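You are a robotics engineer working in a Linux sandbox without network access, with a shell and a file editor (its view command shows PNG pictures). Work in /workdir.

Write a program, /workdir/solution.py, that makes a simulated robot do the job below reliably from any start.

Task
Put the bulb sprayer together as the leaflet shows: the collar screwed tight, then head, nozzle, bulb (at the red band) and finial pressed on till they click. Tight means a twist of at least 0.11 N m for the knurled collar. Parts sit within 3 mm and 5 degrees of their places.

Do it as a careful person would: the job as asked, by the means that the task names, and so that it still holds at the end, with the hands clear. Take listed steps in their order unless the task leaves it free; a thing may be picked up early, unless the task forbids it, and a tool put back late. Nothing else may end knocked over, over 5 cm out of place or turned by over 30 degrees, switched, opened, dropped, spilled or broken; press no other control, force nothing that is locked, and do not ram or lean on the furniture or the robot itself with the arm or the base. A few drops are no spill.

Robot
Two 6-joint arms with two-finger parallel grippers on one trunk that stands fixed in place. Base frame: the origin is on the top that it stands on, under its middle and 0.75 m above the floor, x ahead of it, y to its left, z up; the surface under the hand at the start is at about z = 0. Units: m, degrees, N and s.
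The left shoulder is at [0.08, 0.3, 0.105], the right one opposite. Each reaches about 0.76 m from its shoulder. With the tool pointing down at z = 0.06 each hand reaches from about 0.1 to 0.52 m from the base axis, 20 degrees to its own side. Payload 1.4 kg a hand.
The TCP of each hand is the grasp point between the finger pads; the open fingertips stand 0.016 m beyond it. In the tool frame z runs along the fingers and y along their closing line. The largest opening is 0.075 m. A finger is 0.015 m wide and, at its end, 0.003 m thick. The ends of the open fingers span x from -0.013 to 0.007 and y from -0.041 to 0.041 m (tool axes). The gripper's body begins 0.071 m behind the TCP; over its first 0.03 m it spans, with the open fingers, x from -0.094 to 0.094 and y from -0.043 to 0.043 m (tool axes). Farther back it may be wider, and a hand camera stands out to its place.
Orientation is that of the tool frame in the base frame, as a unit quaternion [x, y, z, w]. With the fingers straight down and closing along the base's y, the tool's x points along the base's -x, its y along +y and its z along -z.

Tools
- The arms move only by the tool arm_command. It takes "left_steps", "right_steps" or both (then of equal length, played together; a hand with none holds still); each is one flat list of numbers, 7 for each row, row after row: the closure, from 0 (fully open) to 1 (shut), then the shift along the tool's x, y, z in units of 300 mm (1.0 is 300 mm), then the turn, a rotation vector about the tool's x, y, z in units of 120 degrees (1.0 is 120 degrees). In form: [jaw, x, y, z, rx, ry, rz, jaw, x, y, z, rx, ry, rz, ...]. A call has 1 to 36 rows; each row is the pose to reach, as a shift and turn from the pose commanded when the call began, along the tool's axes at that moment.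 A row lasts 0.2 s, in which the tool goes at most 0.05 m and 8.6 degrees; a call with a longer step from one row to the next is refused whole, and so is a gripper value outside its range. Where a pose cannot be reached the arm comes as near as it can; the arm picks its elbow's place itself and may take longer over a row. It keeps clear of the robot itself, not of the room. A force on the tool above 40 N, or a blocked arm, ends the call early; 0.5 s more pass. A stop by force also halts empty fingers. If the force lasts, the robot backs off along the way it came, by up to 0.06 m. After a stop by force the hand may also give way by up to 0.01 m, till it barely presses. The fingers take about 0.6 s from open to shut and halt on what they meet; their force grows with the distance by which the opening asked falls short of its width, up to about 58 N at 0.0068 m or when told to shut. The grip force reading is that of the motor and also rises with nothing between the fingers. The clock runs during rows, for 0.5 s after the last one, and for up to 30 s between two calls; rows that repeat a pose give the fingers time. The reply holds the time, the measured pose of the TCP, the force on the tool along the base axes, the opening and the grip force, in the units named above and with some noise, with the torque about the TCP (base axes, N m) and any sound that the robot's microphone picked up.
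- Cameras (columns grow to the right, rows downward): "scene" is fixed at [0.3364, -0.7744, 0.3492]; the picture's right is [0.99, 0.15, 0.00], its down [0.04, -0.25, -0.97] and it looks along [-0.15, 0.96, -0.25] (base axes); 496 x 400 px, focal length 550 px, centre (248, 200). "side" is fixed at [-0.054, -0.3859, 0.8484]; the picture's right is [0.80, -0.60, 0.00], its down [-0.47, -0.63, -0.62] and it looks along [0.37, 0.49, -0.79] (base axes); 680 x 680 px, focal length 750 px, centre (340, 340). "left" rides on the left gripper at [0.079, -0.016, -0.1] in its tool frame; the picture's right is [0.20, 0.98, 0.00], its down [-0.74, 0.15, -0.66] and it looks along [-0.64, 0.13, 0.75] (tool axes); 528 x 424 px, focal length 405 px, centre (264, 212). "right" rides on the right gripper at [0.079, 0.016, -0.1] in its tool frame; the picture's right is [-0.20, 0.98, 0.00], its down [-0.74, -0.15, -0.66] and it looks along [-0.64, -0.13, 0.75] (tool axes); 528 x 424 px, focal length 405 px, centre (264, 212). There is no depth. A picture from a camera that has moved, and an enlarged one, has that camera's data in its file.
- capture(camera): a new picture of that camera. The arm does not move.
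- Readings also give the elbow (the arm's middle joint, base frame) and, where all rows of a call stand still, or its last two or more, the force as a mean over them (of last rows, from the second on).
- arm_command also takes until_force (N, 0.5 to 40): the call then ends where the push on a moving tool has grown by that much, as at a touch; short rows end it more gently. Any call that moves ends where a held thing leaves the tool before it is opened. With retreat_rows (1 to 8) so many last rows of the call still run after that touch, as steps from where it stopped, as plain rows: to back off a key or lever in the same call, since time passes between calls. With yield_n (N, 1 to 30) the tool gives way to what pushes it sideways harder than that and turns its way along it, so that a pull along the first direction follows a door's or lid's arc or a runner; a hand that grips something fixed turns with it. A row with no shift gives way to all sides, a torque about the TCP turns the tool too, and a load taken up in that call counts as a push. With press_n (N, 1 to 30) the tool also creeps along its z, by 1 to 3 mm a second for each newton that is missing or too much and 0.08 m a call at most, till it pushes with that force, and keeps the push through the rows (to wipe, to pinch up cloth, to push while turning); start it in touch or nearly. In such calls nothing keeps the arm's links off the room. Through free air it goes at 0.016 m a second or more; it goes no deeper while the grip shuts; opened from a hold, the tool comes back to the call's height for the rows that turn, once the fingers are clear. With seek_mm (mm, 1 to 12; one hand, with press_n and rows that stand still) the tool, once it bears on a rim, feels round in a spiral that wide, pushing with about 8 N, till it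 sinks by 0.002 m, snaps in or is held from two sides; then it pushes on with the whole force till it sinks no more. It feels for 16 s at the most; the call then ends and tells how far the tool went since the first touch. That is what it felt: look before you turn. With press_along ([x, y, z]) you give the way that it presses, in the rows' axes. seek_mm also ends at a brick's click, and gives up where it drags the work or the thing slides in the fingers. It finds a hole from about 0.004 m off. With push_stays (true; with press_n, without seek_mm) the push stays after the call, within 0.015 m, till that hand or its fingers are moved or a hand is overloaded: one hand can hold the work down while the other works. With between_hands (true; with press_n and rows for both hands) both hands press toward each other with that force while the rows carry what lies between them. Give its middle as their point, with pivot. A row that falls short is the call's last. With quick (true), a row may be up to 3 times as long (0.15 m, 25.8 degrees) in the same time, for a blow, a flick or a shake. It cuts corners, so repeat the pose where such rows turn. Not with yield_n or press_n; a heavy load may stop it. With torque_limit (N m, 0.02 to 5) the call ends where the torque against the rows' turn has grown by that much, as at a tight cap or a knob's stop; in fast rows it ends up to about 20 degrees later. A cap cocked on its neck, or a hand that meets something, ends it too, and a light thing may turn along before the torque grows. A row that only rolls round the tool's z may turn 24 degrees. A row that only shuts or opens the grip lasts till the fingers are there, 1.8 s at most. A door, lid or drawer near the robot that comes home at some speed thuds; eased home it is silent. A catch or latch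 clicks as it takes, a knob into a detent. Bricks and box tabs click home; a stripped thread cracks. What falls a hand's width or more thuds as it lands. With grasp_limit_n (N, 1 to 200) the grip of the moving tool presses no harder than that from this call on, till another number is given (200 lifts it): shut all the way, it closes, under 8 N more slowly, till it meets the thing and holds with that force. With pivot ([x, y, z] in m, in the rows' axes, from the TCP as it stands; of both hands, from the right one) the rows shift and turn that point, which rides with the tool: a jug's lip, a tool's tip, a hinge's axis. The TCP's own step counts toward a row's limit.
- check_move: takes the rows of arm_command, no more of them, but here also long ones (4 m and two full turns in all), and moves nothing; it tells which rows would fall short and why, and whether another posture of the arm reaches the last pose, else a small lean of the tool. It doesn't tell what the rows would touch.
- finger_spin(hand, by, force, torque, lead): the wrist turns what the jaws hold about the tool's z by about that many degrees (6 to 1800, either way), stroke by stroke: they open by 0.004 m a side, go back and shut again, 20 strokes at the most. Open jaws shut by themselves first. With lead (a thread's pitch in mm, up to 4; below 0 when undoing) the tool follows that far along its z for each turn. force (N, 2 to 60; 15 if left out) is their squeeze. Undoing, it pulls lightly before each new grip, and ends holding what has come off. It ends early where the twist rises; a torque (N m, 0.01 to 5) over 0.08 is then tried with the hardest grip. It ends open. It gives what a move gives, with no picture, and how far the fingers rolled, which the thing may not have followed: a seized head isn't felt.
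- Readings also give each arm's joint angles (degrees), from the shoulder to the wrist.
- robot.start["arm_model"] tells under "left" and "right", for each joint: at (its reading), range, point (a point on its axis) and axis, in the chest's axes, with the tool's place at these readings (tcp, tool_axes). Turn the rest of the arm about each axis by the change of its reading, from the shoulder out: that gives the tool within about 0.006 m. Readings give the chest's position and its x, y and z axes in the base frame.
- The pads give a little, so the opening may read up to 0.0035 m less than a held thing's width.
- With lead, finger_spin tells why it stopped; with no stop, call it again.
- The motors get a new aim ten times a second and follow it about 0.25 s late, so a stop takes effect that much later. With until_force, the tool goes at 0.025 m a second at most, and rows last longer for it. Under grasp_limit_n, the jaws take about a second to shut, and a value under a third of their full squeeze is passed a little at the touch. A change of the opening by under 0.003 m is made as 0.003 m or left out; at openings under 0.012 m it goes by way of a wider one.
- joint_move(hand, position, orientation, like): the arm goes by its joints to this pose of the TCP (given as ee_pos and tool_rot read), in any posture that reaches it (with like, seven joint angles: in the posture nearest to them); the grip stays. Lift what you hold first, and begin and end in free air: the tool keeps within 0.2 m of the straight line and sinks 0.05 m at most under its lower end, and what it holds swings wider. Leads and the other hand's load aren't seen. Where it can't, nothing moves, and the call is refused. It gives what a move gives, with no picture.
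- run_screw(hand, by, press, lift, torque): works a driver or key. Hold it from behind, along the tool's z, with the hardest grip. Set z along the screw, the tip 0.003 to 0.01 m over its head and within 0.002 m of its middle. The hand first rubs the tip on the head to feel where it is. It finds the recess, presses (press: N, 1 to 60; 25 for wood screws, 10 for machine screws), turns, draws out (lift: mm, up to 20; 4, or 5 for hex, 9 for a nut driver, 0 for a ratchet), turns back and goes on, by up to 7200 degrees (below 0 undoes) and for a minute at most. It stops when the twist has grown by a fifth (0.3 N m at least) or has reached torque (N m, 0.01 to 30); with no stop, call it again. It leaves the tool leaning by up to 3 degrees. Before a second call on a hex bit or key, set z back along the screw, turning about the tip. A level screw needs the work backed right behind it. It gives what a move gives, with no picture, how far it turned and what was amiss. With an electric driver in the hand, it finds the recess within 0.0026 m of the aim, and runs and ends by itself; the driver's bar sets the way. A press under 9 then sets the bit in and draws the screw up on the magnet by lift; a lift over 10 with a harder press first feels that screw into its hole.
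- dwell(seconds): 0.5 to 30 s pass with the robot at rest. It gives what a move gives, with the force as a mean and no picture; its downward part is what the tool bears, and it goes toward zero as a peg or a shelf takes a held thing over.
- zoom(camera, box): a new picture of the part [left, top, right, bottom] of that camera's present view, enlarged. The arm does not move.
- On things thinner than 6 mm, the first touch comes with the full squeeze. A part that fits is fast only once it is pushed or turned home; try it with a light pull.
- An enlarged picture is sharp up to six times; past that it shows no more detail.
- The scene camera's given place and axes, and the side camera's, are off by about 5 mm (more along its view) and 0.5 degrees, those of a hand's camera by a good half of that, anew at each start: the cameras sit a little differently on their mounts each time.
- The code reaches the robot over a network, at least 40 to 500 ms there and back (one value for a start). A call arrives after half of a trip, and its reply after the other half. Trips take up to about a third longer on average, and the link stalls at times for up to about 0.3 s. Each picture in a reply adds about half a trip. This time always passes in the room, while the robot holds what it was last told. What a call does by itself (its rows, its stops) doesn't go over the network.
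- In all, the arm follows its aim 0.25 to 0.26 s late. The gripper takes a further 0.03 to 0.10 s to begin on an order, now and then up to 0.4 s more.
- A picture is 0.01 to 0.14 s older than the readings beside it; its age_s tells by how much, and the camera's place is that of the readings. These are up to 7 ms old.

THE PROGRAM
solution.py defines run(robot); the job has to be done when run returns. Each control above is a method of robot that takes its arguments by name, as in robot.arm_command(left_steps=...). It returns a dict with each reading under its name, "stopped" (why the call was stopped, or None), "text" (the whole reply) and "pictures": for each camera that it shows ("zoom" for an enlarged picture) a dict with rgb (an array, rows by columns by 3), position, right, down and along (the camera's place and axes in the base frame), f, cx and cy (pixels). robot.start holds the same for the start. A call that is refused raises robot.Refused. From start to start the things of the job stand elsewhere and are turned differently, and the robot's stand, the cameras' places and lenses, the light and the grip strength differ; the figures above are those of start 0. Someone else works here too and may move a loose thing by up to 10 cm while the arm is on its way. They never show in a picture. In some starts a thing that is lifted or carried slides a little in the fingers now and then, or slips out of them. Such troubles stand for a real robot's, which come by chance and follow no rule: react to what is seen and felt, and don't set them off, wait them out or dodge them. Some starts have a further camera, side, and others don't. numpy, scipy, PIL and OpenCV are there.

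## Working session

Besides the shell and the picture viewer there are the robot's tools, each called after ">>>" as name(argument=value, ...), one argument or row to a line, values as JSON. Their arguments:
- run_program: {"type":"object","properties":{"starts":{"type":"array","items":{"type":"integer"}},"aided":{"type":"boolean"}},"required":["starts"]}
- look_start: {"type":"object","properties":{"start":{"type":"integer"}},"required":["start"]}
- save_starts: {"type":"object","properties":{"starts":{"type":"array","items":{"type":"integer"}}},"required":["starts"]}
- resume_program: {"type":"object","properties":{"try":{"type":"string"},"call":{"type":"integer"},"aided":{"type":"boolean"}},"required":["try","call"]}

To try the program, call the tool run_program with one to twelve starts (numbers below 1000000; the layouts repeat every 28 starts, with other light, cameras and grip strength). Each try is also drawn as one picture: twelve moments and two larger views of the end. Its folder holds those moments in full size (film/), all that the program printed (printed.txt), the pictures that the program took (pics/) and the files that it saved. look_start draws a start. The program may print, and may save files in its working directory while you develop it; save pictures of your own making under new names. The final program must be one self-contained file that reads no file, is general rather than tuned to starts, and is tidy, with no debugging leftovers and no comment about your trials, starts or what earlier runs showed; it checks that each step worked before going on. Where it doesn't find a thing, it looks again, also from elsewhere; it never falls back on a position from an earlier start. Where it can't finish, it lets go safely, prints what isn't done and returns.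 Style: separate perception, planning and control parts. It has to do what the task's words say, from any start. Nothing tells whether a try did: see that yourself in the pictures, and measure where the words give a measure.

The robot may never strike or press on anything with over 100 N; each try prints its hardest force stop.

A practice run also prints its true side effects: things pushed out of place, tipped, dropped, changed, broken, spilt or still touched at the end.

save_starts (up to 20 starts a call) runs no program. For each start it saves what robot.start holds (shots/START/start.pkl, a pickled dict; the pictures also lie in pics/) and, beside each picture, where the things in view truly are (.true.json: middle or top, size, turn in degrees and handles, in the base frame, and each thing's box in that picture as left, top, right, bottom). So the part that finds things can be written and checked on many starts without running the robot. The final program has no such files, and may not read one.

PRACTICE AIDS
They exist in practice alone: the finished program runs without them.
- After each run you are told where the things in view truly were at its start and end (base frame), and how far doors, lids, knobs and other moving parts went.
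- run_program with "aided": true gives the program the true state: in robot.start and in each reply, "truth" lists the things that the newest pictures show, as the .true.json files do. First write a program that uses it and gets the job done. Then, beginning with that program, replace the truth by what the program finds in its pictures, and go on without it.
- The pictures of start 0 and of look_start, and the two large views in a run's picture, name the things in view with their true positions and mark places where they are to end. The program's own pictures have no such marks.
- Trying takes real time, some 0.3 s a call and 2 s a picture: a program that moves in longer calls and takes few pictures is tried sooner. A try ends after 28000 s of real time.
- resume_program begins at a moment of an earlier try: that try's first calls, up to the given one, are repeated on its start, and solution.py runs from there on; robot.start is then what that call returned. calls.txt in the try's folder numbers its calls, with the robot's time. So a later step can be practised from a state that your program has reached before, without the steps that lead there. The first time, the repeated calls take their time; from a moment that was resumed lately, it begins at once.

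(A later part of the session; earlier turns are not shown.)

```bash
cd /workdir; mkdir -p tmp; cat > tmp/summ.py <<'E'
import json,glob,pickle,numpy as np
from PIL import Image
for s in range(28):
    T={}
    for f in glob.glob(f'shots/{s}/pics/*.true.json'):
        for t in json.load(open(f))['things']: T[t['name']]=t
    d=pickle.load(open(f'shots/{s}/start.pkl','rb'))
    print('---',s,list(d['pictures'].keys()), d['left_ee_pos'],d['right_ee_pos'],d['chest position'], d['pictures']['scene']['position'], d['pictures'].get('side',{}).get('position'))
    for n,t in T.items(): print('   ',n.ljust(22),t['centre'],t['size'],t['yaw'],t['tilt'],t['foot_top_z'])
E
python3 tmp/summ.py
```

```text
--- 0 ['scene', 'right', 'left', 'side'] [0.3984, 0.2973, 0.1318] [0.3984, -0.2978, 0.131] [-0.0001, 0.0, 0.105] [ 0.3364 -0.7744  0.3492] [-0.054  -0.3859  0.8484]
    cut glass flacon       [0.268, 0.074, 0.048] [0.072, 0.068, 0.078] -116.0 0 [0.009, 0.087]
    fluted neck ring       [0.282, 0.304, 0.013] [0.034, 0.034, 0.01] -62.0 35 [-0.004, 0.03]
    dip tube               [0.306, 0.242, 0.052] [0.018, 0.018, 0.08] -89.0 0 [0.012, 0.092]
    knurled collar         [0.318, 0.152, 0.017] [0.028, 0.028, 0.016] -89.0 0 [0.009, 0.025]
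    spray head             [0.263, -0.111, 0.017] [0.038, 0.018, 0.038] 100.0 101 [0.005, 0.03]
    spray nozzle           [0.225, -0.191, 0.023] [0.013, 0.013, 0.034] 167.0 90 [0.017, 0.03]
    netted bulb            [0.335, -0.161, 0.029] [0.034, 0.034, 0.083] 93.0 90 [0.012, 0.046]
    enamel finial          [0.18, 0.274, 0.017] [0.017, 0.017, 0.026] -1.0 99 [0.005, 0.029]
    sprayer leaflet        [0.523, -0.052, 0.133] [0.42, 0.193, 0.265] -88.0 0 [0.0, 0.265]
    sprayer kit board      [0.266, 0.021, 0.036] [0.56, 0.23, 0.072] -89.0 0 [0.0, 0.072]
--- 1 ['scene', 'right', 'left', 'side'] [0.3986, 0.2973, 0.1263] [0.3998, -0.2975, 0.131] [-0.0001, 0.0001, 0.1049] [-0.187  -0.3783  0.751 ] [-0.5019  0.8559  1.2656]
    cut glass flacon       [0.261, 0.075, 0.048] [0.072, 0.068, 0.078] -69.0 0 [0.009, 0.087]
    fluted neck ring       [0.232, 0.203, 0.014] [0.034, 0.034, 0.01] 145.0 0 [0.009, 0.019]
    dip tube               [0.347, 0.305, 0.052] [0.018, 0.018, 0.08] -87.0 0 [0.012, 0.092]
    knurled collar         [0.378, 0.223, 0.017] [0.028, 0.028, 0.016] -128.0 0 [0.009, 0.025]
    spray head             [0.329, -0.067, 0.017] [0.038, 0.018, 0.038] -29.0 101 [0.005, 0.03]
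    spray nozzle           [0.276, -0.13, 0.023] [0.013, 0.013, 0.034] 169.0 90 [0.017, 0.03]
    netted bulb            [0.385, -0.097, 0.029] [0.034, 0.034, 0.083] 94.0 90 [0.012, 0.046]
    enamel finial          [0.214, 0.255, 0.017] [0.017, 0.017, 0.026] -160.0 99 [0.007, 0.028]
    sprayer kit board      [0.312, 0.083, 0.036] [0.56, 0.23, 0.072] -87.0 0 [0.0, 0.072]
    sprayer leaflet        [0.581, -0.023, 0.133] [0.42, 0.193, 0.265] -93.0 0 [0.0, 0.265]
--- 2 ['scene', 'right', 'left', 'side'] [0.3982, 0.2973, 0.1315] [0.3997, -0.2976, 0.1306] [0.0, -0.0, 0.1049] [ 0.3904 -0.7311  0.5148] [-0.1783  0.4454  0.7992]
    cut glass flacon       [0.329, -0.016, 0.048] [0.072, 0.068, 0.078] 141.0 0 [0.009, 0.087]
    fluted neck ring       [0.163, 0.199, 0.014] [0.034, 0.034, 0.01] -91.0 0 [0.009, 0.019]
    dip tube               [0.308, 0.22, 0.052] [0.018, 0.018, 0.08] -90.0 0 [0.012, 0.092]
    knurled collar         [0.33, 0.136, 0.017] [0.028, 0.028, 0.016] -45.0 0 [0.009, 0.025]
    spray head             [0.161, -0.144, 0.017] [0.038, 0.018, 0.038] -14.0 101 [0.005, 0.03]
    spray nozzle           [0.218, -0.211, 0.023] [0.013, 0.013, 0.034] 166.0 90 [0.017, 0.03]
    netted bulb            [0.328, -0.184, 0.029] [0.034, 0.034, 0.083] 92.0 90 [0.012, 0.046]
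    enamel finial          [0.126, 0.243, 0.013] [0.017, 0.017, 0.026] -157.0 180 [0.0, 0.026]
    sprayer leaflet        [0.525, -0.048, 0.133] [0.42, 0.193, 0.265] -93.0 0 [0.0, 0.265]
    sprayer kit board      [0.263, 0.0, 0.036] [0.56, 0.23, 0.072] -90.0 0 [0.0, 0.072]
--- 3 ['scene', 'right', 'left', 'side'] [0.3972, 0.2975, 0.1331] [0.3989, -0.2975, 0.1311] [0.0002, -0.0, 0.105] [-0.2614 -0.5688  0.6612] [-0.3637  0.8219  0.8934]
    cut glass flacon       [0.248, 0.08, 0.048] [0.072, 0.068, 0.078] 142.0 0 [0.009, 0.087]
    fluted neck ring       [0.19, -0.05, 0.014] [0.034, 0.034, 0.01] 25.0 0 [0.009, 0.019]
    dip tube               [0.308, 0.27, 0.052] [0.018, 0.018, 0.08] -90.0 0 [0.012, 0.092]
    knurled collar         [0.319, 0.196, 0.017] [0.028, 0.028, 0.016] 66.0 0 [0.009, 0.025]
    spray head             [0.125, -0.118, 0.008] [0.038, 0.018, 0.038] -79.0 101 [-0.004, 0.021]
    spray nozzle           [0.218, -0.161, 0.023] [0.013, 0.013, 0.034] 166.0 90 [0.017, 0.03]
    netted bulb            [0.328, -0.134, 0.029] [0.034, 0.034, 0.083] 92.0 90 [0.012, 0.046]
    enamel finial          [0.119, 0.285, 0.008] [0.017, 0.017, 0.026] -169.0 99 [-0.004, 0.02]
    sprayer leaflet        [0.509, 0.087, 0.133] [0.42, 0.193, 0.265] -92.0 0 [0.0, 0.265]
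    sprayer kit board      [0.263, 0.05, 0.036] [0.56, 0.23, 0.072] -90.0 0 [0.0, 0.072]
--- 4 ['scene', 'right', 'left', 'side'] [0.3984, 0.2975, 0.1357] [0.3986, -0.2973, 0.1311] [-0.0, 0.0001, 0.1049] [-3.000e-04 -4.467e-01  8.755e-01] [0.355  0.799  0.3915]
    cut glass flacon       [0.366, 0.026, 0.048] [0.072, 0.068, 0.078] -152.0 0 [0.009, 0.087]
    fluted neck ring       [0.267, 0.254, 0.014] [0.034, 0.034, 0.01] 124.0 0 [0.009, 0.019]
    dip tube               [0.358, 0.27, 0.052] [0.018, 0.018, 0.08] -90.0 0 [0.012, 0.092]
    knurled collar         [0.368, 0.18, 0.017] [0.028, 0.028, 0.016] -90.0 0 [0.009, 0.025]
    spray head             [0.179, -0.078, 0.011] [0.038, 0.018, 0.038] 160.0 82 [-0.005, 0.028]
    spray nozzle           [0.268, -0.161, 0.023] [0.013, 0.013, 0.034] 166.0 90 [0.017, 0.03]
    netted bulb            [0.378, -0.134, 0.029] [0.034, 0.034, 0.083] 92.0 90 [0.012, 0.046]
    enamel finial          [0.205, 0.224, 0.017] [0.017, 0.017, 0.026] -42.0 99 [0.005, 0.029]
    sprayer leaflet        [0.558, 0.119, 0.133] [0.42, 0.193, 0.265] -86.0 0 [0.0, 0.265]
    sprayer kit board      [0.313, 0.05, 0.036] [0.56, 0.23, 0.072] -90.0 0 [0.0, 0.072]
--- 5 ['scene', 'right', 'left', 'side'] [0.3996, 0.2975, 0.1224] [0.3972, -0.2977, 0.1298] [0.0, 0.0001, 0.1048] [ 0.1557 -0.7836  0.326 ] [ 0.4978 -1.0458  1.3064]
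    cut glass flacon       [0.233, 0.082, 0.048] [0.072, 0.068, 0.078] 39.0 0 [0.009, 0.087]
    fluted neck ring       [0.19, 0.205, 0.014] [0.034, 0.034, 0.01] 71.0 0 [0.009, 0.019]
    dip tube               [0.304, 0.271, 0.052] [0.018, 0.018, 0.08] -89.0 0 [0.012, 0.092]
    knurled collar         [0.374, 0.199, 0.017] [0.028, 0.028, 0.016] -10.0 0 [0.009, 0.025]
    spray head             [0.236, -0.112, 0.017] [0.038, 0.018, 0.038] -93.0 101 [0.005, 0.03]
    spray nozzle           [0.219, -0.161, 0.023] [0.013, 0.013, 0.034] 167.0 90 [0.017, 0.03]
    netted bulb            [0.329, -0.133, 0.029] [0.034, 0.034, 0.083] 92.0 90 [0.012, 0.046]
    enamel finial          [0.169, 0.257, 0.017] [0.017, 0.017, 0.026] 7.0 99 [0.007, 0.028]
    sprayer leaflet        [0.544, 0.075, 0.133] [0.42, 0.193, 0.265] -80.0 0 [0.0, 0.265]
    sprayer kit board      [0.262, 0.05, 0.036] [0.56, 0.23, 0.072] -89.0 0 [0.0, 0.072]
    fan kit board          [0.216, 0.084, -0.18] [0.82, 0.36, 0.019] -90.0 0 [-0.19, -0.171]
--- 6 ['scene', 'right', 'left', 'side'] [0.3995, 0.2972, 0.1123] [0.3998, -0.2974, 0.1305] [0.0001, -0.0, 0.1049] [-0.2262  0.5615  0.6903] [-0.639  -1.4968  1.4096]
    cut glass flacon       [0.325, 0.104, 0.048] [0.072, 0.068, 0.078] -78.0 0 [0.009, 0.087]
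    fluted neck ring       [0.238, -0.05, 0.014] [0.034, 0.034, 0.01] 133.0 0 [0.009, 0.019]
    dip tube               [0.358, 0.27, 0.052] [0.018, 0.018, 0.08] -90.0 0 [0.012, 0.092]
    knurled collar         [0.411, 0.217, 0.017] [0.028, 0.028, 0.016] 132.0 0 [0.009, 0.025]
    spray head             [0.183, -0.051, 0.011] [0.038, 0.018, 0.038] 93.0 85 [-0.004, 0.025]
    spray nozzle           [0.268, -0.161, 0.023] [0.013, 0.013, 0.034] 166.0 90 [0.017, 0.03]
    netted bulb            [0.378, -0.134, 0.029] [0.034, 0.034, 0.083] 92.0 90 [0.012, 0.046]
    enamel finial          [0.172, 0.294, 0.008] [0.017, 0.017, 0.026] 54.0 81 [-0.002, 0.019]
    sprayer leaflet        [0.572, 0.131, 0.133] [0.42, 0.193, 0.265] -92.0 0 [0.0, 0.265]
    sprayer kit board      [0.313, 0.05, 0.036] [0.56, 0.23, 0.072] -90.0 0 [0.0, 0.072]
    green fan stick        [0.401, -0.213, -0.17] [0.187, 0.046, 0.002] -90.0 0 [-0.171, -0.169]
    red fan stick          [0.336, -0.213, -0.17] [0.187, 0.046, 0.002] -90.0 0 [-0.171, -0.169]
    fan guard stick        [0.271, -0.213, -0.17] [0.187, 0.046, 0.002] -90.0 0 [-0.171, -0.169]
    blue fan stick         [0.206, -0.213, -0.17] [0.187, 0.046, 0.002] -90.0 0 [-0.171, -0.169]
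    fan kit board          [0.266, 0.084, -0.18] [0.82, 0.36, 0.019] -90.0 0 [-0.19, -0.171]
--- 7 ['scene', 'right', 'left', 'side'] [0.3987, 0.2972, 0.1354] [0.3982, -0.2974, 0.1309] [-0.0, 0.0001, 0.1052] [0.017  0.0686 0.9474] [-0.4174  0.9452  1.2121]
    cut glass flacon       [0.351, -0.074, 0.048] [0.072, 0.068, 0.078] 159.0 0 [0.009, 0.087]
    fluted neck ring       [0.205, 0.132, 0.014] [0.034, 0.034, 0.01] 61.0 0 [0.009, 0.019]
    dip tube               [0.362, 0.202, 0.052] [0.018, 0.018, 0.08] -89.0 0 [0.012, 0.092]
    knurled collar         [0.37, 0.142, 0.017] [0.028, 0.028, 0.016] 41.0 0 [0.009, 0.025]
    spray head             [0.246, -0.152, 0.017] [0.038, 0.018, 0.038] -134.0 101 [0.005, 0.03]
    spray nozzle           [0.277, -0.23, 0.023] [0.013, 0.013, 0.034] 167.0 90 [0.017, 0.03]
    netted bulb            [0.387, -0.202, 0.029] [0.034, 0.034, 0.083] 93.0 90 [0.012, 0.046]
    enamel finial          [0.258, 0.227, 0.017] [0.017, 0.017, 0.026] -29.0 99 [0.007, 0.028]
    sprayer leaflet        [0.575, -0.055, 0.133] [0.42, 0.193, 0.265] -97.0 0 [0.0, 0.265]
    sprayer kit board      [0.32, -0.019, 0.036] [0.56, 0.23, 0.072] -89.0 0 [0.0, 0.072]
--- 8 ['scene', 'right', 'left', 'side'] [0.3991, 0.2969, 0.1317] [0.3982, -0.2979, 0.131] [0.0, -0.0001, 0.1049] [-0.0209 -0.0479  0.9625] [-0.1    -1.099   1.2475]
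    cut glass flacon       [0.243, 0.005, 0.048] [0.072, 0.068, 0.078] 179.0 0 [0.009, 0.087]
    fluted neck ring       [0.269, 0.11, 0.014] [0.034, 0.034, 0.01] -111.0 0 [0.009, 0.019]
    dip tube               [0.31, 0.205, 0.052] [0.018, 0.018, 0.08] -90.0 0 [0.012, 0.092]
    knurled collar         [0.376, 0.13, 0.017] [0.028, 0.028, 0.016] -177.0 0 [0.009, 0.025]
    spray head             [0.283, -0.147, 0.017] [0.038, 0.018, 0.038] 115.0 101 [0.005, 0.03]
    spray nozzle           [0.223, -0.227, 0.023] [0.013, 0.013, 0.034] 167.0 90 [0.017, 0.03]
    netted bulb            [0.333, -0.199, 0.029] [0.034, 0.034, 0.083] 92.0 90 [0.012, 0.046]
    enamel finial          [0.175, 0.215, 0.017] [0.017, 0.017, 0.026] 80.0 99 [0.007, 0.028]
    sprayer leaflet        [0.536, -0.016, 0.133] [0.42, 0.193, 0.265] -91.0 0 [0.0, 0.265]
    sprayer kit board      [0.266, -0.016, 0.036] [0.56, 0.23, 0.072] -90.0 0 [0.0, 0.072]
--- 9 ['scene', 'right', 'left', 'side'] [0.3985, 0.2974, 0.1321] [0.3989, -0.2978, 0.1311] [0.0001, 0.0, 0.1049] [ 0.1152 -0.7995  0.3117] [0.0299 0.7756 1.0466]
    cut glass flacon       [0.258, -0.027, 0.048] [0.072, 0.068, 0.078] -38.0 0 [0.009, 0.087]
    fluted neck ring       [0.313, 0.264, 0.014] [0.034, 0.034, 0.01] -101.0 0 [0.009, 0.019]
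    dip tube               [0.308, 0.22, 0.052] [0.018, 0.018, 0.08] -90.0 0 [0.012, 0.092]
    knurled collar         [0.34, 0.147, 0.017] [0.028, 0.028, 0.016] -18.0 0 [0.009, 0.025]
    spray head             [0.2, -0.138, 0.017] [0.038, 0.018, 0.038] -112.0 101 [0.005, 0.03]
    spray nozzle           [0.218, -0.211, 0.023] [0.013, 0.013, 0.034] 167.0 90 [0.017, 0.03]
    netted bulb            [0.328, -0.184, 0.029] [0.034, 0.034, 0.083] 92.0 90 [0.012, 0.046]
    enamel finial          [0.261, 0.182, 0.017] [0.017, 0.017, 0.026] -80.0 99 [0.007, 0.028]
    sprayer leaflet        [0.533, 0.013, 0.133] [0.42, 0.193, 0.265] -87.0 0 [0.0, 0.265]
    sprayer kit board      [0.263, 0.0, 0.036] [0.56, 0.23, 0.072] -90.0 0 [0.0, 0.072]
--- 10 ['scene', 'right', 'left', 'side'] [0.3986, 0.2975, 0.1267] [0.3976, -0.2975, 0.1312] [-0.0001, -0.0, 0.1051] [ 0.0575 -0.7477  0.3235] [-0.2397  0.3885  0.6604]
    cut glass flacon       [0.295, 0.034, 0.048] [0.072, 0.068, 0.078] -151.0 0 [0.009, 0.087]
    fluted neck ring       [0.141, -0.14, 0.011] [0.034, 0.034, 0.01] -66.0 25 [-0.003, 0.026]
    dip tube               [0.308, 0.22, 0.052] [0.018, 0.018, 0.08] -90.0 0 [0.012, 0.092]
    knurled collar         [0.344, 0.129, 0.017] [0.028, 0.028, 0.016] 46.0 0 [0.009, 0.025]
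    spray head             [0.298, -0.1, 0.017] [0.038, 0.018, 0.038] 169.0 101 [0.005, 0.03]
    spray nozzle           [0.218, -0.211, 0.023] [0.013, 0.013, 0.034] 166.0 90 [0.017, 0.03]
    netted bulb            [0.328, -0.184, 0.029] [0.034, 0.034, 0.083] 92.0 90 [0.012, 0.046]
    enamel finial          [0.195, 0.218, 0.017] [0.017, 0.017, 0.026] 62.0 99 [0.005, 0.029]
    sprayer leaflet        [0.544, -0.051, 0.133] [0.42, 0.193, 0.265] -80.0 0 [0.0, 0.265]
    sprayer kit board      [0.263, 0.0, 0.036] [0.56, 0.23, 0.072] -90.0 0 [0.0, 0.072]
--- 11 ['scene', 'right', 'left', 'side'] [0.3984, 0.2973, 0.1351] [0.3983, -0.2975, 0.1311] [-0.0001, -0.0, 0.105] [-0.0853 -0.3978  0.8851] [-0.4241  0.819   0.8568]
    cut glass flacon       [0.229, 0.076, 0.048] [0.072, 0.068, 0.078] -111.0 0 [0.009, 0.087]
    fluted neck ring       [0.266, 0.311, 0.014] [0.034, 0.034, 0.01] 53.0 0 [0.009, 0.019]
    dip tube               [0.293, 0.253, 0.052] [0.018, 0.018, 0.08] -88.0 0 [0.012, 0.092]
    knurled collar         [0.338, 0.172, 0.017] [0.028, 0.028, 0.016] -103.0 0 [0.009, 0.025]
    spray head             [0.138, -0.142, 0.013] [0.038, 0.018, 0.038] -80.0 125 [-0.009, 0.034]
    spray nozzle           [0.219, -0.181, 0.023] [0.013, 0.013, 0.034] 169.0 90 [0.017, 0.03]
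    netted bulb            [0.328, -0.149, 0.029] [0.034, 0.034, 0.083] 94.0 90 [0.012, 0.046]
    enamel finial          [0.236, 0.235, 0.017] [0.017, 0.017, 0.026] 109.0 99 [0.005, 0.029]
    sprayer leaflet        [0.519, 0.0, 0.133] [0.42, 0.193, 0.265] -96.0 0 [0.0, 0.265]
    sprayer kit board      [0.256, 0.032, 0.036] [0.56, 0.23, 0.072] -88.0 0 [0.0, 0.072]
--- 12 ['scene', 'right', 'left', 'side'] [0.3986, 0.2975, 0.1318] [0.3984, -0.2976, 0.1313] [0.0, 0.0001, 0.1049] [-0.1897 -0.3862  0.8463] [-0.2356  0.3599  0.8355]
    cut glass flacon       [0.209, 0.093, 0.048] [0.072, 0.068, 0.078] 51.0 0 [0.009, 0.087]
    fluted neck ring       [0.217, -0.102, 0.014] [0.034, 0.034, 0.01] 107.0 0 [0.009, 0.019]
    dip tube               [0.31, 0.227, 0.052] [0.018, 0.018, 0.08] -90.0 0 [0.012, 0.092]
    knurled collar         [0.321, 0.137, 0.017] [0.028, 0.028, 0.016] -90.0 0 [0.009, 0.025]
    spray head             [0.158, -0.11, 0.017] [0.038, 0.018, 0.038] 128.0 101 [0.004, 0.03]
    spray nozzle           [0.223, -0.204, 0.023] [0.013, 0.013, 0.034] 167.0 90 [0.017, 0.03]
    netted bulb            [0.333, -0.176, 0.029] [0.034, 0.034, 0.083] 92.0 90 [0.012, 0.046]
    enamel finial          [0.262, 0.166, 0.017] [0.017, 0.017, 0.026] 162.0 99 [0.005, 0.029]
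    sprayer leaflet        [0.509, 0.038, 0.133] [0.42, 0.193, 0.265] -88.0 0 [0.0, 0.265]
    sprayer kit board      [0.267, 0.007, 0.036] [0.56, 0.23, 0.072] -90.0 0 [0.0, 0.072]
--- 13 ['scene', 'right', 'left', 'side'] [0.3983, 0.2972, 0.1346] [0.3995, -0.2973, 0.1307] [0.0, 0.0, 0.105] [-0.2127 -0.4616  0.7763] [-0.3762  0.9946  1.3004]
< truncated lines 151-167 >
...211, 0.023] [0.013, 0.013, 0.034] 167.0 90 [0.017, 0.03]
    netted bulb            [0.328, -0.184, 0.029] [0.034, 0.034, 0.083] 92.0 90 [0.012, 0.046]
    enamel finial          [0.229, 0.26, 0.017] [0.017, 0.017, 0.026] 166.0 99 [0.007, 0.028]
    sprayer leaflet        [0.512, 0.035, 0.133] [0.42, 0.193, 0.265] -94.0 0 [0.0, 0.265]
    sprayer kit board      [0.263, 0.0, 0.036] [0.56, 0.23, 0.072] -90.0 0 [0.0, 0.072]
--- 15 ['scene', 'right', 'left', 'side'] [0.399, 0.2976, 0.1236] [0.3986, -0.2973, 0.1312] [-0.0001, -0.0001, 0.1049] [-0.1685 -0.4523  0.7456] [ 0.6241 -0.3199  0.8144]
    cut glass flacon       [0.321, 0.113, 0.048] [0.072, 0.068, 0.078] 116.0 0 [0.009, 0.087]
    fluted neck ring       [0.21, 0.205, 0.014] [0.034, 0.034, 0.01] 19.0 0 [0.009, 0.019]
    dip tube               [0.34, 0.283, 0.052] [0.018, 0.018, 0.08] -87.0 0 [0.012, 0.092]
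    knurled collar         [0.405, 0.216, 0.017] [0.028, 0.028, 0.016] 41.0 0 [0.009, 0.025]
    spray head             [0.174, -0.05, 0.008] [0.038, 0.018, 0.038] 161.0 101 [-0.004, 0.021]
    spray nozzle           [0.275, -0.153, 0.023] [0.013, 0.013, 0.034] 169.0 90 [0.017, 0.03]
    netted bulb            [0.383, -0.119, 0.029] [0.034, 0.034, 0.083] 95.0 90 [0.012, 0.046]
    enamel finial          [0.317, 0.312, 0.017] [0.017, 0.017, 0.026] -73.0 99 [0.007, 0.028]
    sprayer kit board      [0.308, 0.061, 0.036] [0.56, 0.23, 0.072] -87.0 0 [0.0, 0.072]
    sprayer leaflet        [0.587, 0.051, 0.133] [0.42, 0.193, 0.265] -86.0 0 [0.0, 0.265]
--- 16 ['scene', 'right', 'left', 'side'] [0.3986, 0.2977, 0.1354] [0.3986, -0.2976, 0.1312] [-0.0001, 0.0001, 0.1049] [-0.3842 -0.3687  0.5854] [-0.654  -0.5471  1.369 ]
    cut glass flacon       [0.308, 0.085, 0.048] [0.072, 0.068, 0.078] 61.0 0 [0.009, 0.087]
    fluted neck ring       [0.265, 0.339, 0.011] [0.034, 0.034, 0.01] 143.0 21 [-0.003, 0.024]
    dip tube               [0.358, 0.27, 0.052] [0.018, 0.018, 0.08] -90.0 0 [0.012, 0.092]
    knurled collar         [0.407, 0.171, 0.017] [0.028, 0.028, 0.016] 7.0 0 [0.009, 0.025]
    spray head             [0.169, -0.094, 0.008] [0.038, 0.018, 0.038] 10.0 101 [-0.004, 0.021]
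    spray nozzle           [0.268, -0.161, 0.023] [0.013, 0.013, 0.034] 166.0 90 [0.017, 0.03]
    netted bulb            [0.378, -0.134, 0.029] [0.034, 0.034, 0.083] 92.0 90 [0.012, 0.046]
    enamel finial          [0.184, 0.229, 0.009] [0.017, 0.017, 0.026] 126.0 108 [-0.006, 0.024]
    sprayer kit board      [0.313, 0.05, 0.036] [0.56, 0.23, 0.072] -90.0 0 [0.0, 0.072]
    sprayer leaflet        [0.586, -0.008, 0.133] [0.42, 0.193, 0.265] -103.0 0 [0.0, 0.265]
--- 17 ['scene', 'right', 'left', 'side'] [0.3992, 0.2974, 0.1266] [0.3973, -0.298, 0.1299] [0.0001, -0.0002, 0.105] [0.1955 0.7501 0.4682] [-0.1402  0.2891  0.8404]
    cut glass flacon       [0.272, 0.067, 0.048] [0.072, 0.068, 0.078] -164.0 0 [0.009, 0.087]
    fluted neck ring       [0.244, 0.214, 0.014] [0.034, 0.034, 0.01] -54.0 0 [0.009, 0.019]
    dip tube               [0.358, 0.27, 0.052] [0.018, 0.018, 0.08] -90.0 0 [0.012, 0.092]
    knurled collar         [0.405, 0.186, 0.017] [0.028, 0.028, 0.016] -155.0 0 [0.009, 0.025]
    spray head             [0.2, -0.068, 0.017] [0.038, 0.018, 0.038] 23.0 101 [0.005, 0.03]
    spray nozzle           [0.268, -0.161, 0.023] [0.013, 0.013, 0.034] 167.0 90 [0.017, 0.03]
    netted bulb            [0.378, -0.134, 0.029] [0.034, 0.034, 0.083] 91.0 90 [0.012, 0.046]
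    enamel finial          [0.167, 0.239, 0.008] [0.017, 0.017, 0.026] 140.0 82 [-0.004, 0.02]
    sprayer leaflet        [0.587, 0.089, 0.133] [0.42, 0.193, 0.265] -80.0 0 [0.0, 0.265]
    sprayer kit board      [0.313, 0.05, 0.036] [0.56, 0.23, 0.072] -90.0 0 [0.0, 0.072]
--- 18 ['scene', 'right', 'left', 'side'] [0.3984, 0.2973, 0.1353] [0.3989, -0.298, 0.1309] [-0.0001, -0.0001, 0.1051] [-0.0789 -0.4013  0.8581] [-0.183   0.0252  1.3045]
    cut glass flacon       [0.265, -0.063, 0.048] [0.072, 0.068, 0.078] 107.0 0 [0.009, 0.087]
    fluted neck ring       [0.257, 0.275, 0.011] [0.034, 0.034, 0.01] -154.0 23 [-0.003, 0.024]
    dip tube               [0.288, 0.208, 0.052] [0.018, 0.018, 0.08] -87.0 0 [0.012, 0.092]
    knurled collar         [0.356, 0.121, 0.017] [0.028, 0.028, 0.016] -17.0 0 [0.009, 0.025]
    spray head             [0.188, -0.168, 0.017] [0.038, 0.018, 0.038] -17.0 101 [0.005, 0.03]
    spray nozzle           [0.223, -0.227, 0.023] [0.013, 0.013, 0.034] 170.0 90 [0.017, 0.03]
    netted bulb            [0.331, -0.193, 0.029] [0.034, 0.034, 0.083] 95.0 90 [0.012, 0.046]
    enamel finial          [0.246, 0.208, 0.017] [0.017, 0.017, 0.026] 110.0 99 [0.005, 0.029]
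    sprayer leaflet        [0.528, 0.077, 0.133] [0.42, 0.193, 0.265] -92.0 0 [0.0, 0.265]
    sprayer kit board      [0.256, -0.014, 0.036] [0.56, 0.23, 0.072] -87.0 0 [0.0, 0.072]
--- 19 ['scene', 'right', 'left', 'side'] [0.4, 0.2966, 0.1319] [0.3988, -0.2977, 0.1312] [0.0002, -0.0, 0.1048] [-0.179  -0.3978  0.7963] [-0.1857  0.3631  0.8135]
    cut glass flacon       [0.227, -0.053, 0.048] [0.072, 0.068, 0.078] 159.0 0 [0.009, 0.087]
    fluted neck ring       [0.144, 0.232, 0.013] [0.034, 0.034, 0.01] -162.0 30 [-0.002, 0.027]
    dip tube               [0.308, 0.22, 0.052] [0.018, 0.018, 0.08] -90.0 0 [0.012, 0.092]
    knurled collar         [0.318, 0.13, 0.017] [0.028, 0.028, 0.016] -90.0 0 [0.009, 0.025]
    spray head             [0.259, -0.154, 0.017] [0.038, 0.018, 0.038] -62.0 101 [0.005, 0.03]
    spray nozzle           [0.218, -0.211, 0.023] [0.013, 0.013, 0.034] 167.0 90 [0.017, 0.03]
    netted bulb            [0.328, -0.184, 0.029] [0.034, 0.034, 0.083] 92.0 90 [0.012, 0.046]
    enamel finial          [0.175, 0.164, 0.017] [0.017, 0.017, 0.026] -96.0 99 [0.007, 0.028]
    sprayer leaflet        [0.509, 0.058, 0.133] [0.42, 0.193, 0.265] -86.0 0 [0.0, 0.265]
    sprayer kit board      [0.263, 0.0, 0.036] [0.56, 0.23, 0.072] -90.0 0 [0.0, 0.072]
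--- 20 ['scene', 'right', 'left', 'side'] [0.399, 0.2973, 0.1206] [0.397, -0.2971, 0.13] [-0.0002, -0.0001, 0.1048] [-0.513  -1.0635  1.1322] [0.3113 0.719  1.1176]
    cut glass flacon       [0.305, 0.042, 0.048] [0.072, 0.068, 0.078] -168.0 0 [0.009, 0.087]
    fluted neck ring       [0.255, 0.236, 0.014] [0.034, 0.034, 0.01] -29.0 0 [0.009, 0.019]
    dip tube               [0.303, 0.228, 0.052] [0.018, 0.018, 0.08] -89.0 0 [0.012, 0.092]
    knurled collar         [0.352, 0.164, 0.017] [0.028, 0.028, 0.016] 75.0 0 [0.009, 0.025]
    spray head             [0.163, -0.108, 0.017] [0.038, 0.018, 0.038] -176.0 101 [0.004, 0.03]
    spray nozzle           [0.22, -0.204, 0.023] [0.013, 0.013, 0.034] 167.0 90 [0.017, 0.03]
    netted bulb            [0.33, -0.175, 0.029] [0.034, 0.034, 0.083] 93.0 90 [0.012, 0.046]
    enamel finial          [0.182, 0.269, 0.017] [0.017, 0.017, 0.026] 76.0 99 [0.005, 0.029]
    sprayer leaflet        [0.521, -0.033, 0.133] [0.42, 0.193, 0.265] -83.0 0 [0.0, 0.265]
    sprayer kit board      [0.262, 0.008, 0.036] [0.56, 0.23, 0.072] -89.0 0 [0.0, 0.072]
    fan kit board          [0.216, 0.034, -0.18] [0.82, 0.36, 0.019] -90.0 0 [-0.19, -0.171]
--- 21 ['scene', 'right', 'left', 'side'] [0.397, 0.2974, 0.1251] [0.3996, -0.2978, 0.1307] [-0.0001, 0.0002, 0.1051] [-0.193  -0.4585  0.665 ] [-0.4497  0.7048  0.7565]
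    cut glass flacon       [0.348, -0.019, 0.048] [0.072, 0.068, 0.078] 66.0 0 [0.009, 0.087]
    fluted neck ring       [0.23, -0.055, 0.014] [0.034, 0.034, 0.01] -90.0 0 [0.009, 0.019]
    dip tube               [0.358, 0.27, 0.052] [0.018, 0.018, 0.08] -90.0 0 [0.012, 0.092]
    knurled collar         [0.375, 0.199, 0.017] [0.028, 0.028, 0.016] -23.0 0 [0.009, 0.025]
    spray head             [0.281, -0.101, 0.017] [0.038, 0.018, 0.038] -147.0 101 [0.005, 0.03]
    spray nozzle           [0.268, -0.161, 0.023] [0.013, 0.013, 0.034] 167.0 90 [0.017, 0.03]
    netted bulb            [0.378, -0.134, 0.029] [0.034, 0.034, 0.083] 92.0 90 [0.012, 0.046]
    enamel finial          [0.206, 0.26, 0.017] [0.017, 0.017, 0.026] 140.0 99 [0.007, 0.028]
    sprayer kit board      [0.313, 0.05, 0.036] [0.56, 0.23, 0.072] -90.0 0 [0.0, 0.072]
    sprayer leaflet        [0.591, 0.065, 0.133] [0.42, 0.193, 0.265] -90.0 0 [0.0, 0.265]
--- 22 ['scene', 'right', 'left', 'side'] [0.3967, 0.297, 0.1315] [0.4, -0.2976, 0.1307] [-0.0001, 0.0002, 0.105] [-0.8231  0.9005  1.0572] [-0.2646  0.9133  0.826 ]
    cut glass flacon       [0.223, -0.014, 0.048] [0.072, 0.068, 0.078] -170.0 0 [0.009, 0.087]
    fluted neck ring       [0.009, 0.091, 0.005] [0.034, 0.034, 0.01] 111.0 0 [0.0, 0.01]
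    dip tube               [0.308, 0.22, 0.052] [0.018, 0.018, 0.08] -90.0 0 [0.012, 0.092]
    knurled collar         [0.318, 0.13, 0.017] [0.028, 0.028, 0.016] -90.0 0 [0.009, 0.025]
    spray head             [0.144, -0.133, 0.014] [0.038, 0.018, 0.038] -82.0 130 [-0.009, 0.036]
    spray nozzle           [0.218, -0.211, 0.023] [0.013, 0.013, 0.034] 167.0 90 [0.017, 0.03]
    netted bulb            [0.328, -0.184, 0.029] [0.034, 0.034, 0.083] 92.0 90 [0.012, 0.046]
    enamel finial          [0.275, 0.248, 0.017] [0.017, 0.017, 0.026] 64.0 99 [0.005, 0.029]
    sprayer leaflet        [0.514, -0.094, 0.133] [0.42, 0.193, 0.265] -85.0 0 [0.0, 0.265]
    sprayer kit board      [0.263, 0.0, 0.036] [0.56, 0.23, 0.072] -90.0 0 [0.0, 0.072]
--- 23 ['scene', 'right', 'left', 'side'] [0.3973, 0.2976, 0.1372] [0.3976, -0.2977, 0.1314] [0.0001, -0.0, 0.1051] [ 0.1411 -0.7787  0.3569] [-0.4345  0.8818  1.2917]
    cut glass flacon       [0.326, 0.037, 0.048] [0.072, 0.068, 0.078] -172.0 0 [0.009, 0.087]
    fluted neck ring       [0.191, 0.183, 0.014] [0.034, 0.034, 0.01] -44.0 0 [0.009, 0.019]
    dip tube               [0.3, 0.24, 0.052] [0.018, 0.018, 0.08] -88.0 0 [0.012, 0.092]
    knurled collar         [0.362, 0.191, 0.017] [0.028, 0.028, 0.016] -68.0 0 [0.009, 0.025]
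    spray head             [0.255, -0.107, 0.017] [0.038, 0.018, 0.038] 41.0 101 [0.005, 0.03]
    spray nozzle           [0.227, -0.194, 0.023] [0.013, 0.013, 0.034] 168.0 90 [0.017, 0.03]
    netted bulb            [0.336, -0.162, 0.029] [0.034, 0.034, 0.083] 95.0 90 [0.012, 0.046]
    enamel finial          [0.195, 0.276, 0.017] [0.017, 0.017, 0.026] 93.0 99 [0.005, 0.029]
    sprayer leaflet        [0.527, -0.033, 0.133] [0.42, 0.193, 0.265] -86.0 0 [0.0, 0.265]
    sprayer kit board      [0.264, 0.019, 0.036] [0.56, 0.23, 0.072] -88.0 0 [0.0, 0.072]
--- 24 ['scene', 'right', 'left', 'side'] [0.3999, 0.2969, 0.1113] [0.399, -0.2976, 0.1311] [0.0001, -0.0001, 0.1051] [-0.4123 -1.0847  1.179 ] [-0.0906 -0.4934  0.8052]
    cut glass flacon       [0.199, -0.007, 0.048] [0.072, 0.068, 0.078] -62.0 0 [0.009, 0.087]
    fluted neck ring       [0.266, 0.134, 0.014] [0.034, 0.034, 0.01] -113.0 0 [0.009, 0.019]
    dip tube               [0.308, 0.22, 0.052] [0.018, 0.018, 0.08] -90.0 0 [0.012, 0.092]
    knurled collar         [0.318, 0.13, 0.017] [0.028, 0.028, 0.016] -90.0 0 [0.009, 0.025]
    spray head             [0.155, -0.137, 0.017] [0.038, 0.018, 0.038] -78.0 103 [0.004, 0.03]
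    netted bulb            [0.328, -0.184, 0.029] [0.034, 0.034, 0.083] 91.0 90 [0.012, 0.046]
    enamel finial          [0.294, 0.18, 0.017] [0.017, 0.017, 0.026] -148.0 99 [0.007, 0.028]
    sprayer leaflet        [0.544, 0.035, 0.133] [0.42, 0.193, 0.265] -89.0 0 [0.0, 0.265]
    sprayer kit board      [0.263, 0.0, 0.036] [0.56, 0.23, 0.072] -90.0 0 [0.0, 0.072]
    fan kit board          [0.216, 0.034, -0.18] [0.82, 0.36, 0.019] -90.0 0 [-0.19, -0.171]
--- 25 ['scene', 'right', 'left', 'side'] [0.3967, 0.2973, 0.1324] [0.3973, -0.2972, 0.1313] [-0.0001, 0.0, 0.1049] [-0.261   0.4284  0.7097] [-0.1123 -0.8164  0.9609]
    cut glass flacon       [0.302, -0.041, 0.048] [0.072, 0.068, 0.078] 82.0 0 [0.009, 0.087]
    fluted neck ring       [0.181, 0.123, 0.014] [0.034, 0.034, 0.01] -15.0 0 [0.009, 0.019]
    dip tube               [0.308, 0.22, 0.052] [0.018, 0.018, 0.08] -90.0 0 [0.012, 0.092]
    knurled collar         [0.315, 0.152, 0.017] [0.028, 0.028, 0.016] 12.0 0 [0.009, 0.025]
    spray head             [0.19, -0.052, 0.017] [0.038, 0.018, 0.038] -92.0 101 [0.005, 0.03]
    spray nozzle           [0.218, -0.211, 0.023] [0.013, 0.013, 0.034] 166.0 90 [0.017, 0.03]
    netted bulb            [0.328, -0.184, 0.029] [0.034, 0.034, 0.083] 92.0 90 [0.012, 0.046]
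    enamel finial          [0.121, 0.181, 0.008] [0.017, 0.017, 0.026] -47.0 81 [-0.002, 0.019]
    sprayer leaflet        [0.538, -0.025, 0.133] [0.42, 0.193, 0.265] -86.0 0 [0.0, 0.265]
    sprayer kit board      [0.263, 0.0, 0.036] [0.56, 0.23, 0.072] -90.0 0 [0.0, 0.072]
--- 26 ['scene', 'right', 'left', 'side'] [0.3973, 0.2975, 0.1328] [0.3988, -0.2976, 0.1308] [0.0001, -0.0, 0.105] [-0.1674 -0.4453  0.8417] [-0.1893  0.6034  0.682 ]
    cut glass flacon       [0.25, 0.07, 0.048] [0.072, 0.068, 0.078] -14.0 0 [0.009, 0.087]
    fluted neck ring       [0.145, 0.11, 0.012] [0.034, 0.034, 0.01] 0.0 28 [0.0, 0.025]
    dip tube               [0.308, 0.22, 0.052] [0.018, 0.018, 0.08] -89.0 0 [0.012, 0.092]
    knurled collar         [0.324, 0.147, 0.017] [0.028, 0.028, 0.016] 136.0 0 [0.009, 0.025]
    spray head             [0.129, -0.106, 0.008] [0.038, 0.018, 0.038] -156.0 101 [-0.004, 0.021]
    spray nozzle           [0.224, -0.213, 0.023] [0.013, 0.013, 0.034] 167.0 90 [0.017, 0.03]
    netted bulb            [0.334, -0.183, 0.029] [0.034, 0.034, 0.083] 93.0 90 [0.012, 0.046]
    enamel finial          [0.27, 0.242, 0.017] [0.017, 0.017, 0.026] -109.0 99 [0.007, 0.028]
    sprayer leaflet        [0.534, 0.086, 0.133] [0.42, 0.193, 0.265] -97.0 0 [0.0, 0.265]
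    sprayer kit board      [0.266, -0.001, 0.036] [0.56, 0.23, 0.072] -89.0 0 [0.0, 0.072]
--- 27 ['scene', 'right', 'left', 'side'] [0.3983, 0.2973, 0.1331] [0.3973, -0.2977, 0.1316] [0.0001, 0.0001, 0.1052] [-0.8297  1.0049  0.6784] [ 0.2909 -0.7488  0.4994]
    cut glass flacon       [0.298, 0.1, 0.048] [0.072, 0.068, 0.078] -54.0 0 [0.009, 0.087]
    fluted neck ring       [0.192, -0.089, 0.012] [0.034, 0.034, 0.01] -27.0 27 [-0.003, 0.026]
    dip tube               [0.358, 0.27, 0.052] [0.018, 0.018, 0.08] -90.0 0 [0.012, 0.092]
    knurled collar         [0.365, 0.222, 0.017] [0.028, 0.028, 0.016] 128.0 0 [0.009, 0.025]
    spray head             [0.285, -0.06, 0.017] [0.038, 0.018, 0.038] -19.0 101 [0.005, 0.03]
    spray nozzle           [0.268, -0.161, 0.023] [0.013, 0.013, 0.034] 166.0 90 [0.017, 0.03]
    netted bulb            [0.378, -0.134, 0.029] [0.034, 0.034, 0.083] 92.0 90 [0.012, 0.046]
    enamel finial          [0.17, 0.283, 0.008] [0.017, 0.017, 0.026] 144.0 81 [-0.002, 0.019]
    sprayer kit board      [0.313, 0.05, 0.036] [0.56, 0.23, 0.072] -90.0 0 [0.0, 0.072]
    sprayer leaflet        [0.572, 0.026, 0.133] [0.42, 0.193, 0.265] -85.0 0 [0.0, 0.265]
    fan kit board          [0.266, 0.084, -0.18] [0.82, 0.36, 0.019] -90.0 0 [-0.19, -0.171]
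```

```bash
cd /workdir; cat > tmp/mont.py <<'E'
from PIL import Image
import sys
for k,(a,b) in enumerate([(0,8),(8,16),(16,24),(24,28)]):
    M=Image.new('RGB',(4*500,4*500))
    for i,s in enumerate(range(a,b)):
        for j,c in enumerate(['scene','side']):
            im=Image.open(f'shots/{s}/pics/000_{c}.png'); print(s,c,im.size,end='; '); im.thumbnail((500,500))
            n=2*i+j
            M.paste(im,((n%4)*500,(n//4)*500))
    M.save(f'tmp/m{k}.png')
E
python3 tmp/mont.py
```

```text
0 scene (496, 400); 0 side (680, 680); 1 scene (496, 400); 1 side (680, 680); 2 scene (496, 400); 2 side (680, 680); 3 scene (496, 400); 3 side (680, 680); 4 scene (496, 400); 4 side (680, 680); 5 scene (496, 400); 5 side (680, 680); 6 scene (496, 400); 6 side (680, 680); 7 scene (496, 400); 7 side (680, 680); 8 scene (496, 400); 8 side (680, 680); 9 scene (496, 400); 9 side (680, 680); 10 scene (496, 400); 10 side (680, 680); 11 scene (496, 400); 11 side (680, 680); 12 scene (496, 400); 12 side (680, 680); 13 scene (496, 400); 13 side (680, 680); 14 scene (496, 400); 14 side (680, 680); 15 scene (496, 400); 15 side (680, 680); 16 scene (496, 400); 16 side (680, 680); 17 scene (496, 400); 17 side (680, 680); 18 scene (496, 400); 18 side (680, 680); 19 scene (496, 400); 19 side (680, 680); 20 scene (496, 400); 20 side (680, 680); 21 scene (496, 400); 21 side (680, 680); 22 scene (496, 400); 22 side (680, 680); 23 scene (496, 400); 23 side (680, 680); 24 scene (496, 400); 24 side (680, 680); 25 scene (496, 400); 25 side (680, 680); 26 scene (496, 400); 26 side (680, 680); 27 scene (496, 400); 27 side (680, 680); 
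```

View /workdir/tmp/m0.png

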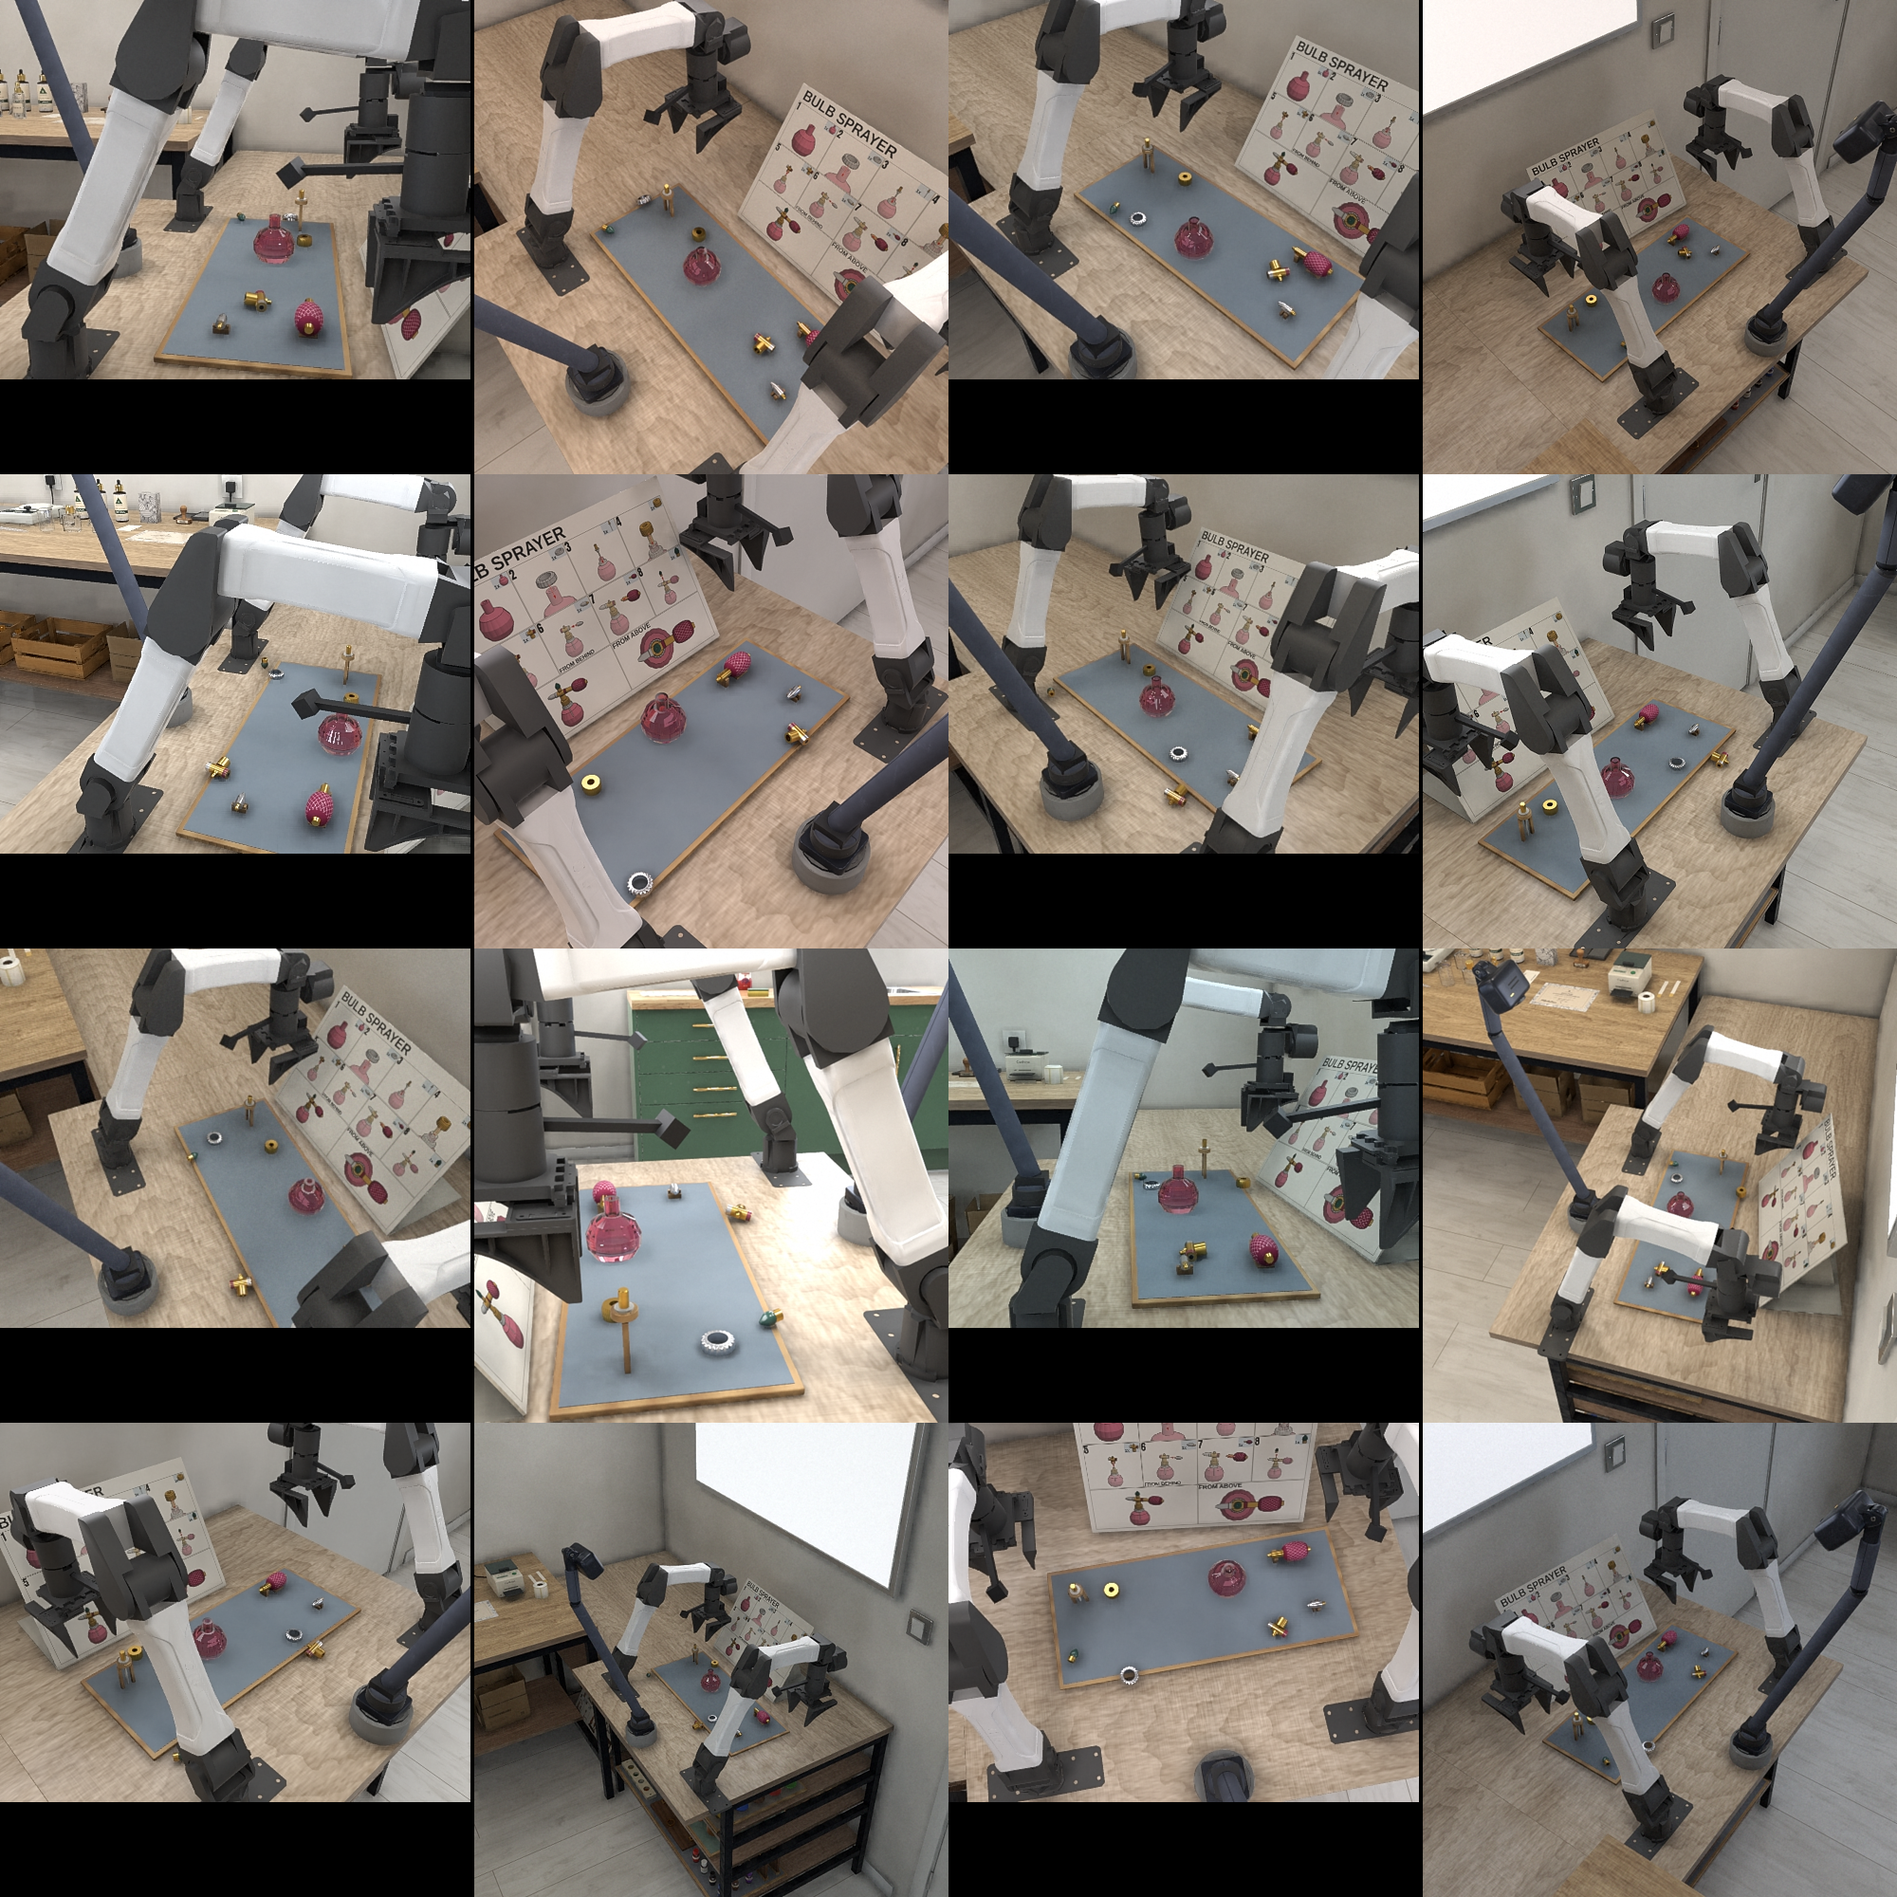

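```bash
cd /workdir; cat > solution.py <<'E'
import numpy as np, time
from PIL import Image
def run(robot):
    tr = robot.start.get('truth')
    print(type(tr)); print(tr)
    def z(name,cam,box):
        t=time.time()
        r=robot.zoom(camera=cam,box=box)
        p=r['pictures']['zoom']
        print(name,p['rgb'].shape,p['f'],p['cx'],p['cy'],r.get('time_s'),time.time()-t)
        Image.fromarray(p['rgb']).save(name+'.png')
        return r
    r=z('leaf_a','side',[0,20,360,380])
    print(r['text'], r.keys())
    z('leaf_b','side',[0,100,160,260])
    z('leaf_c','side',[140,20,330,210])
    z('leaf_d','side',[60,220,220,380])
    z('leaf_e','side',[200,170,360,330])
    z('flacon','side',[215,290,328,403])
    z('bulb','side',[315,230,428,343])
    z('head','side',[400,290,513,403])
E
```

```text
(no output)
```

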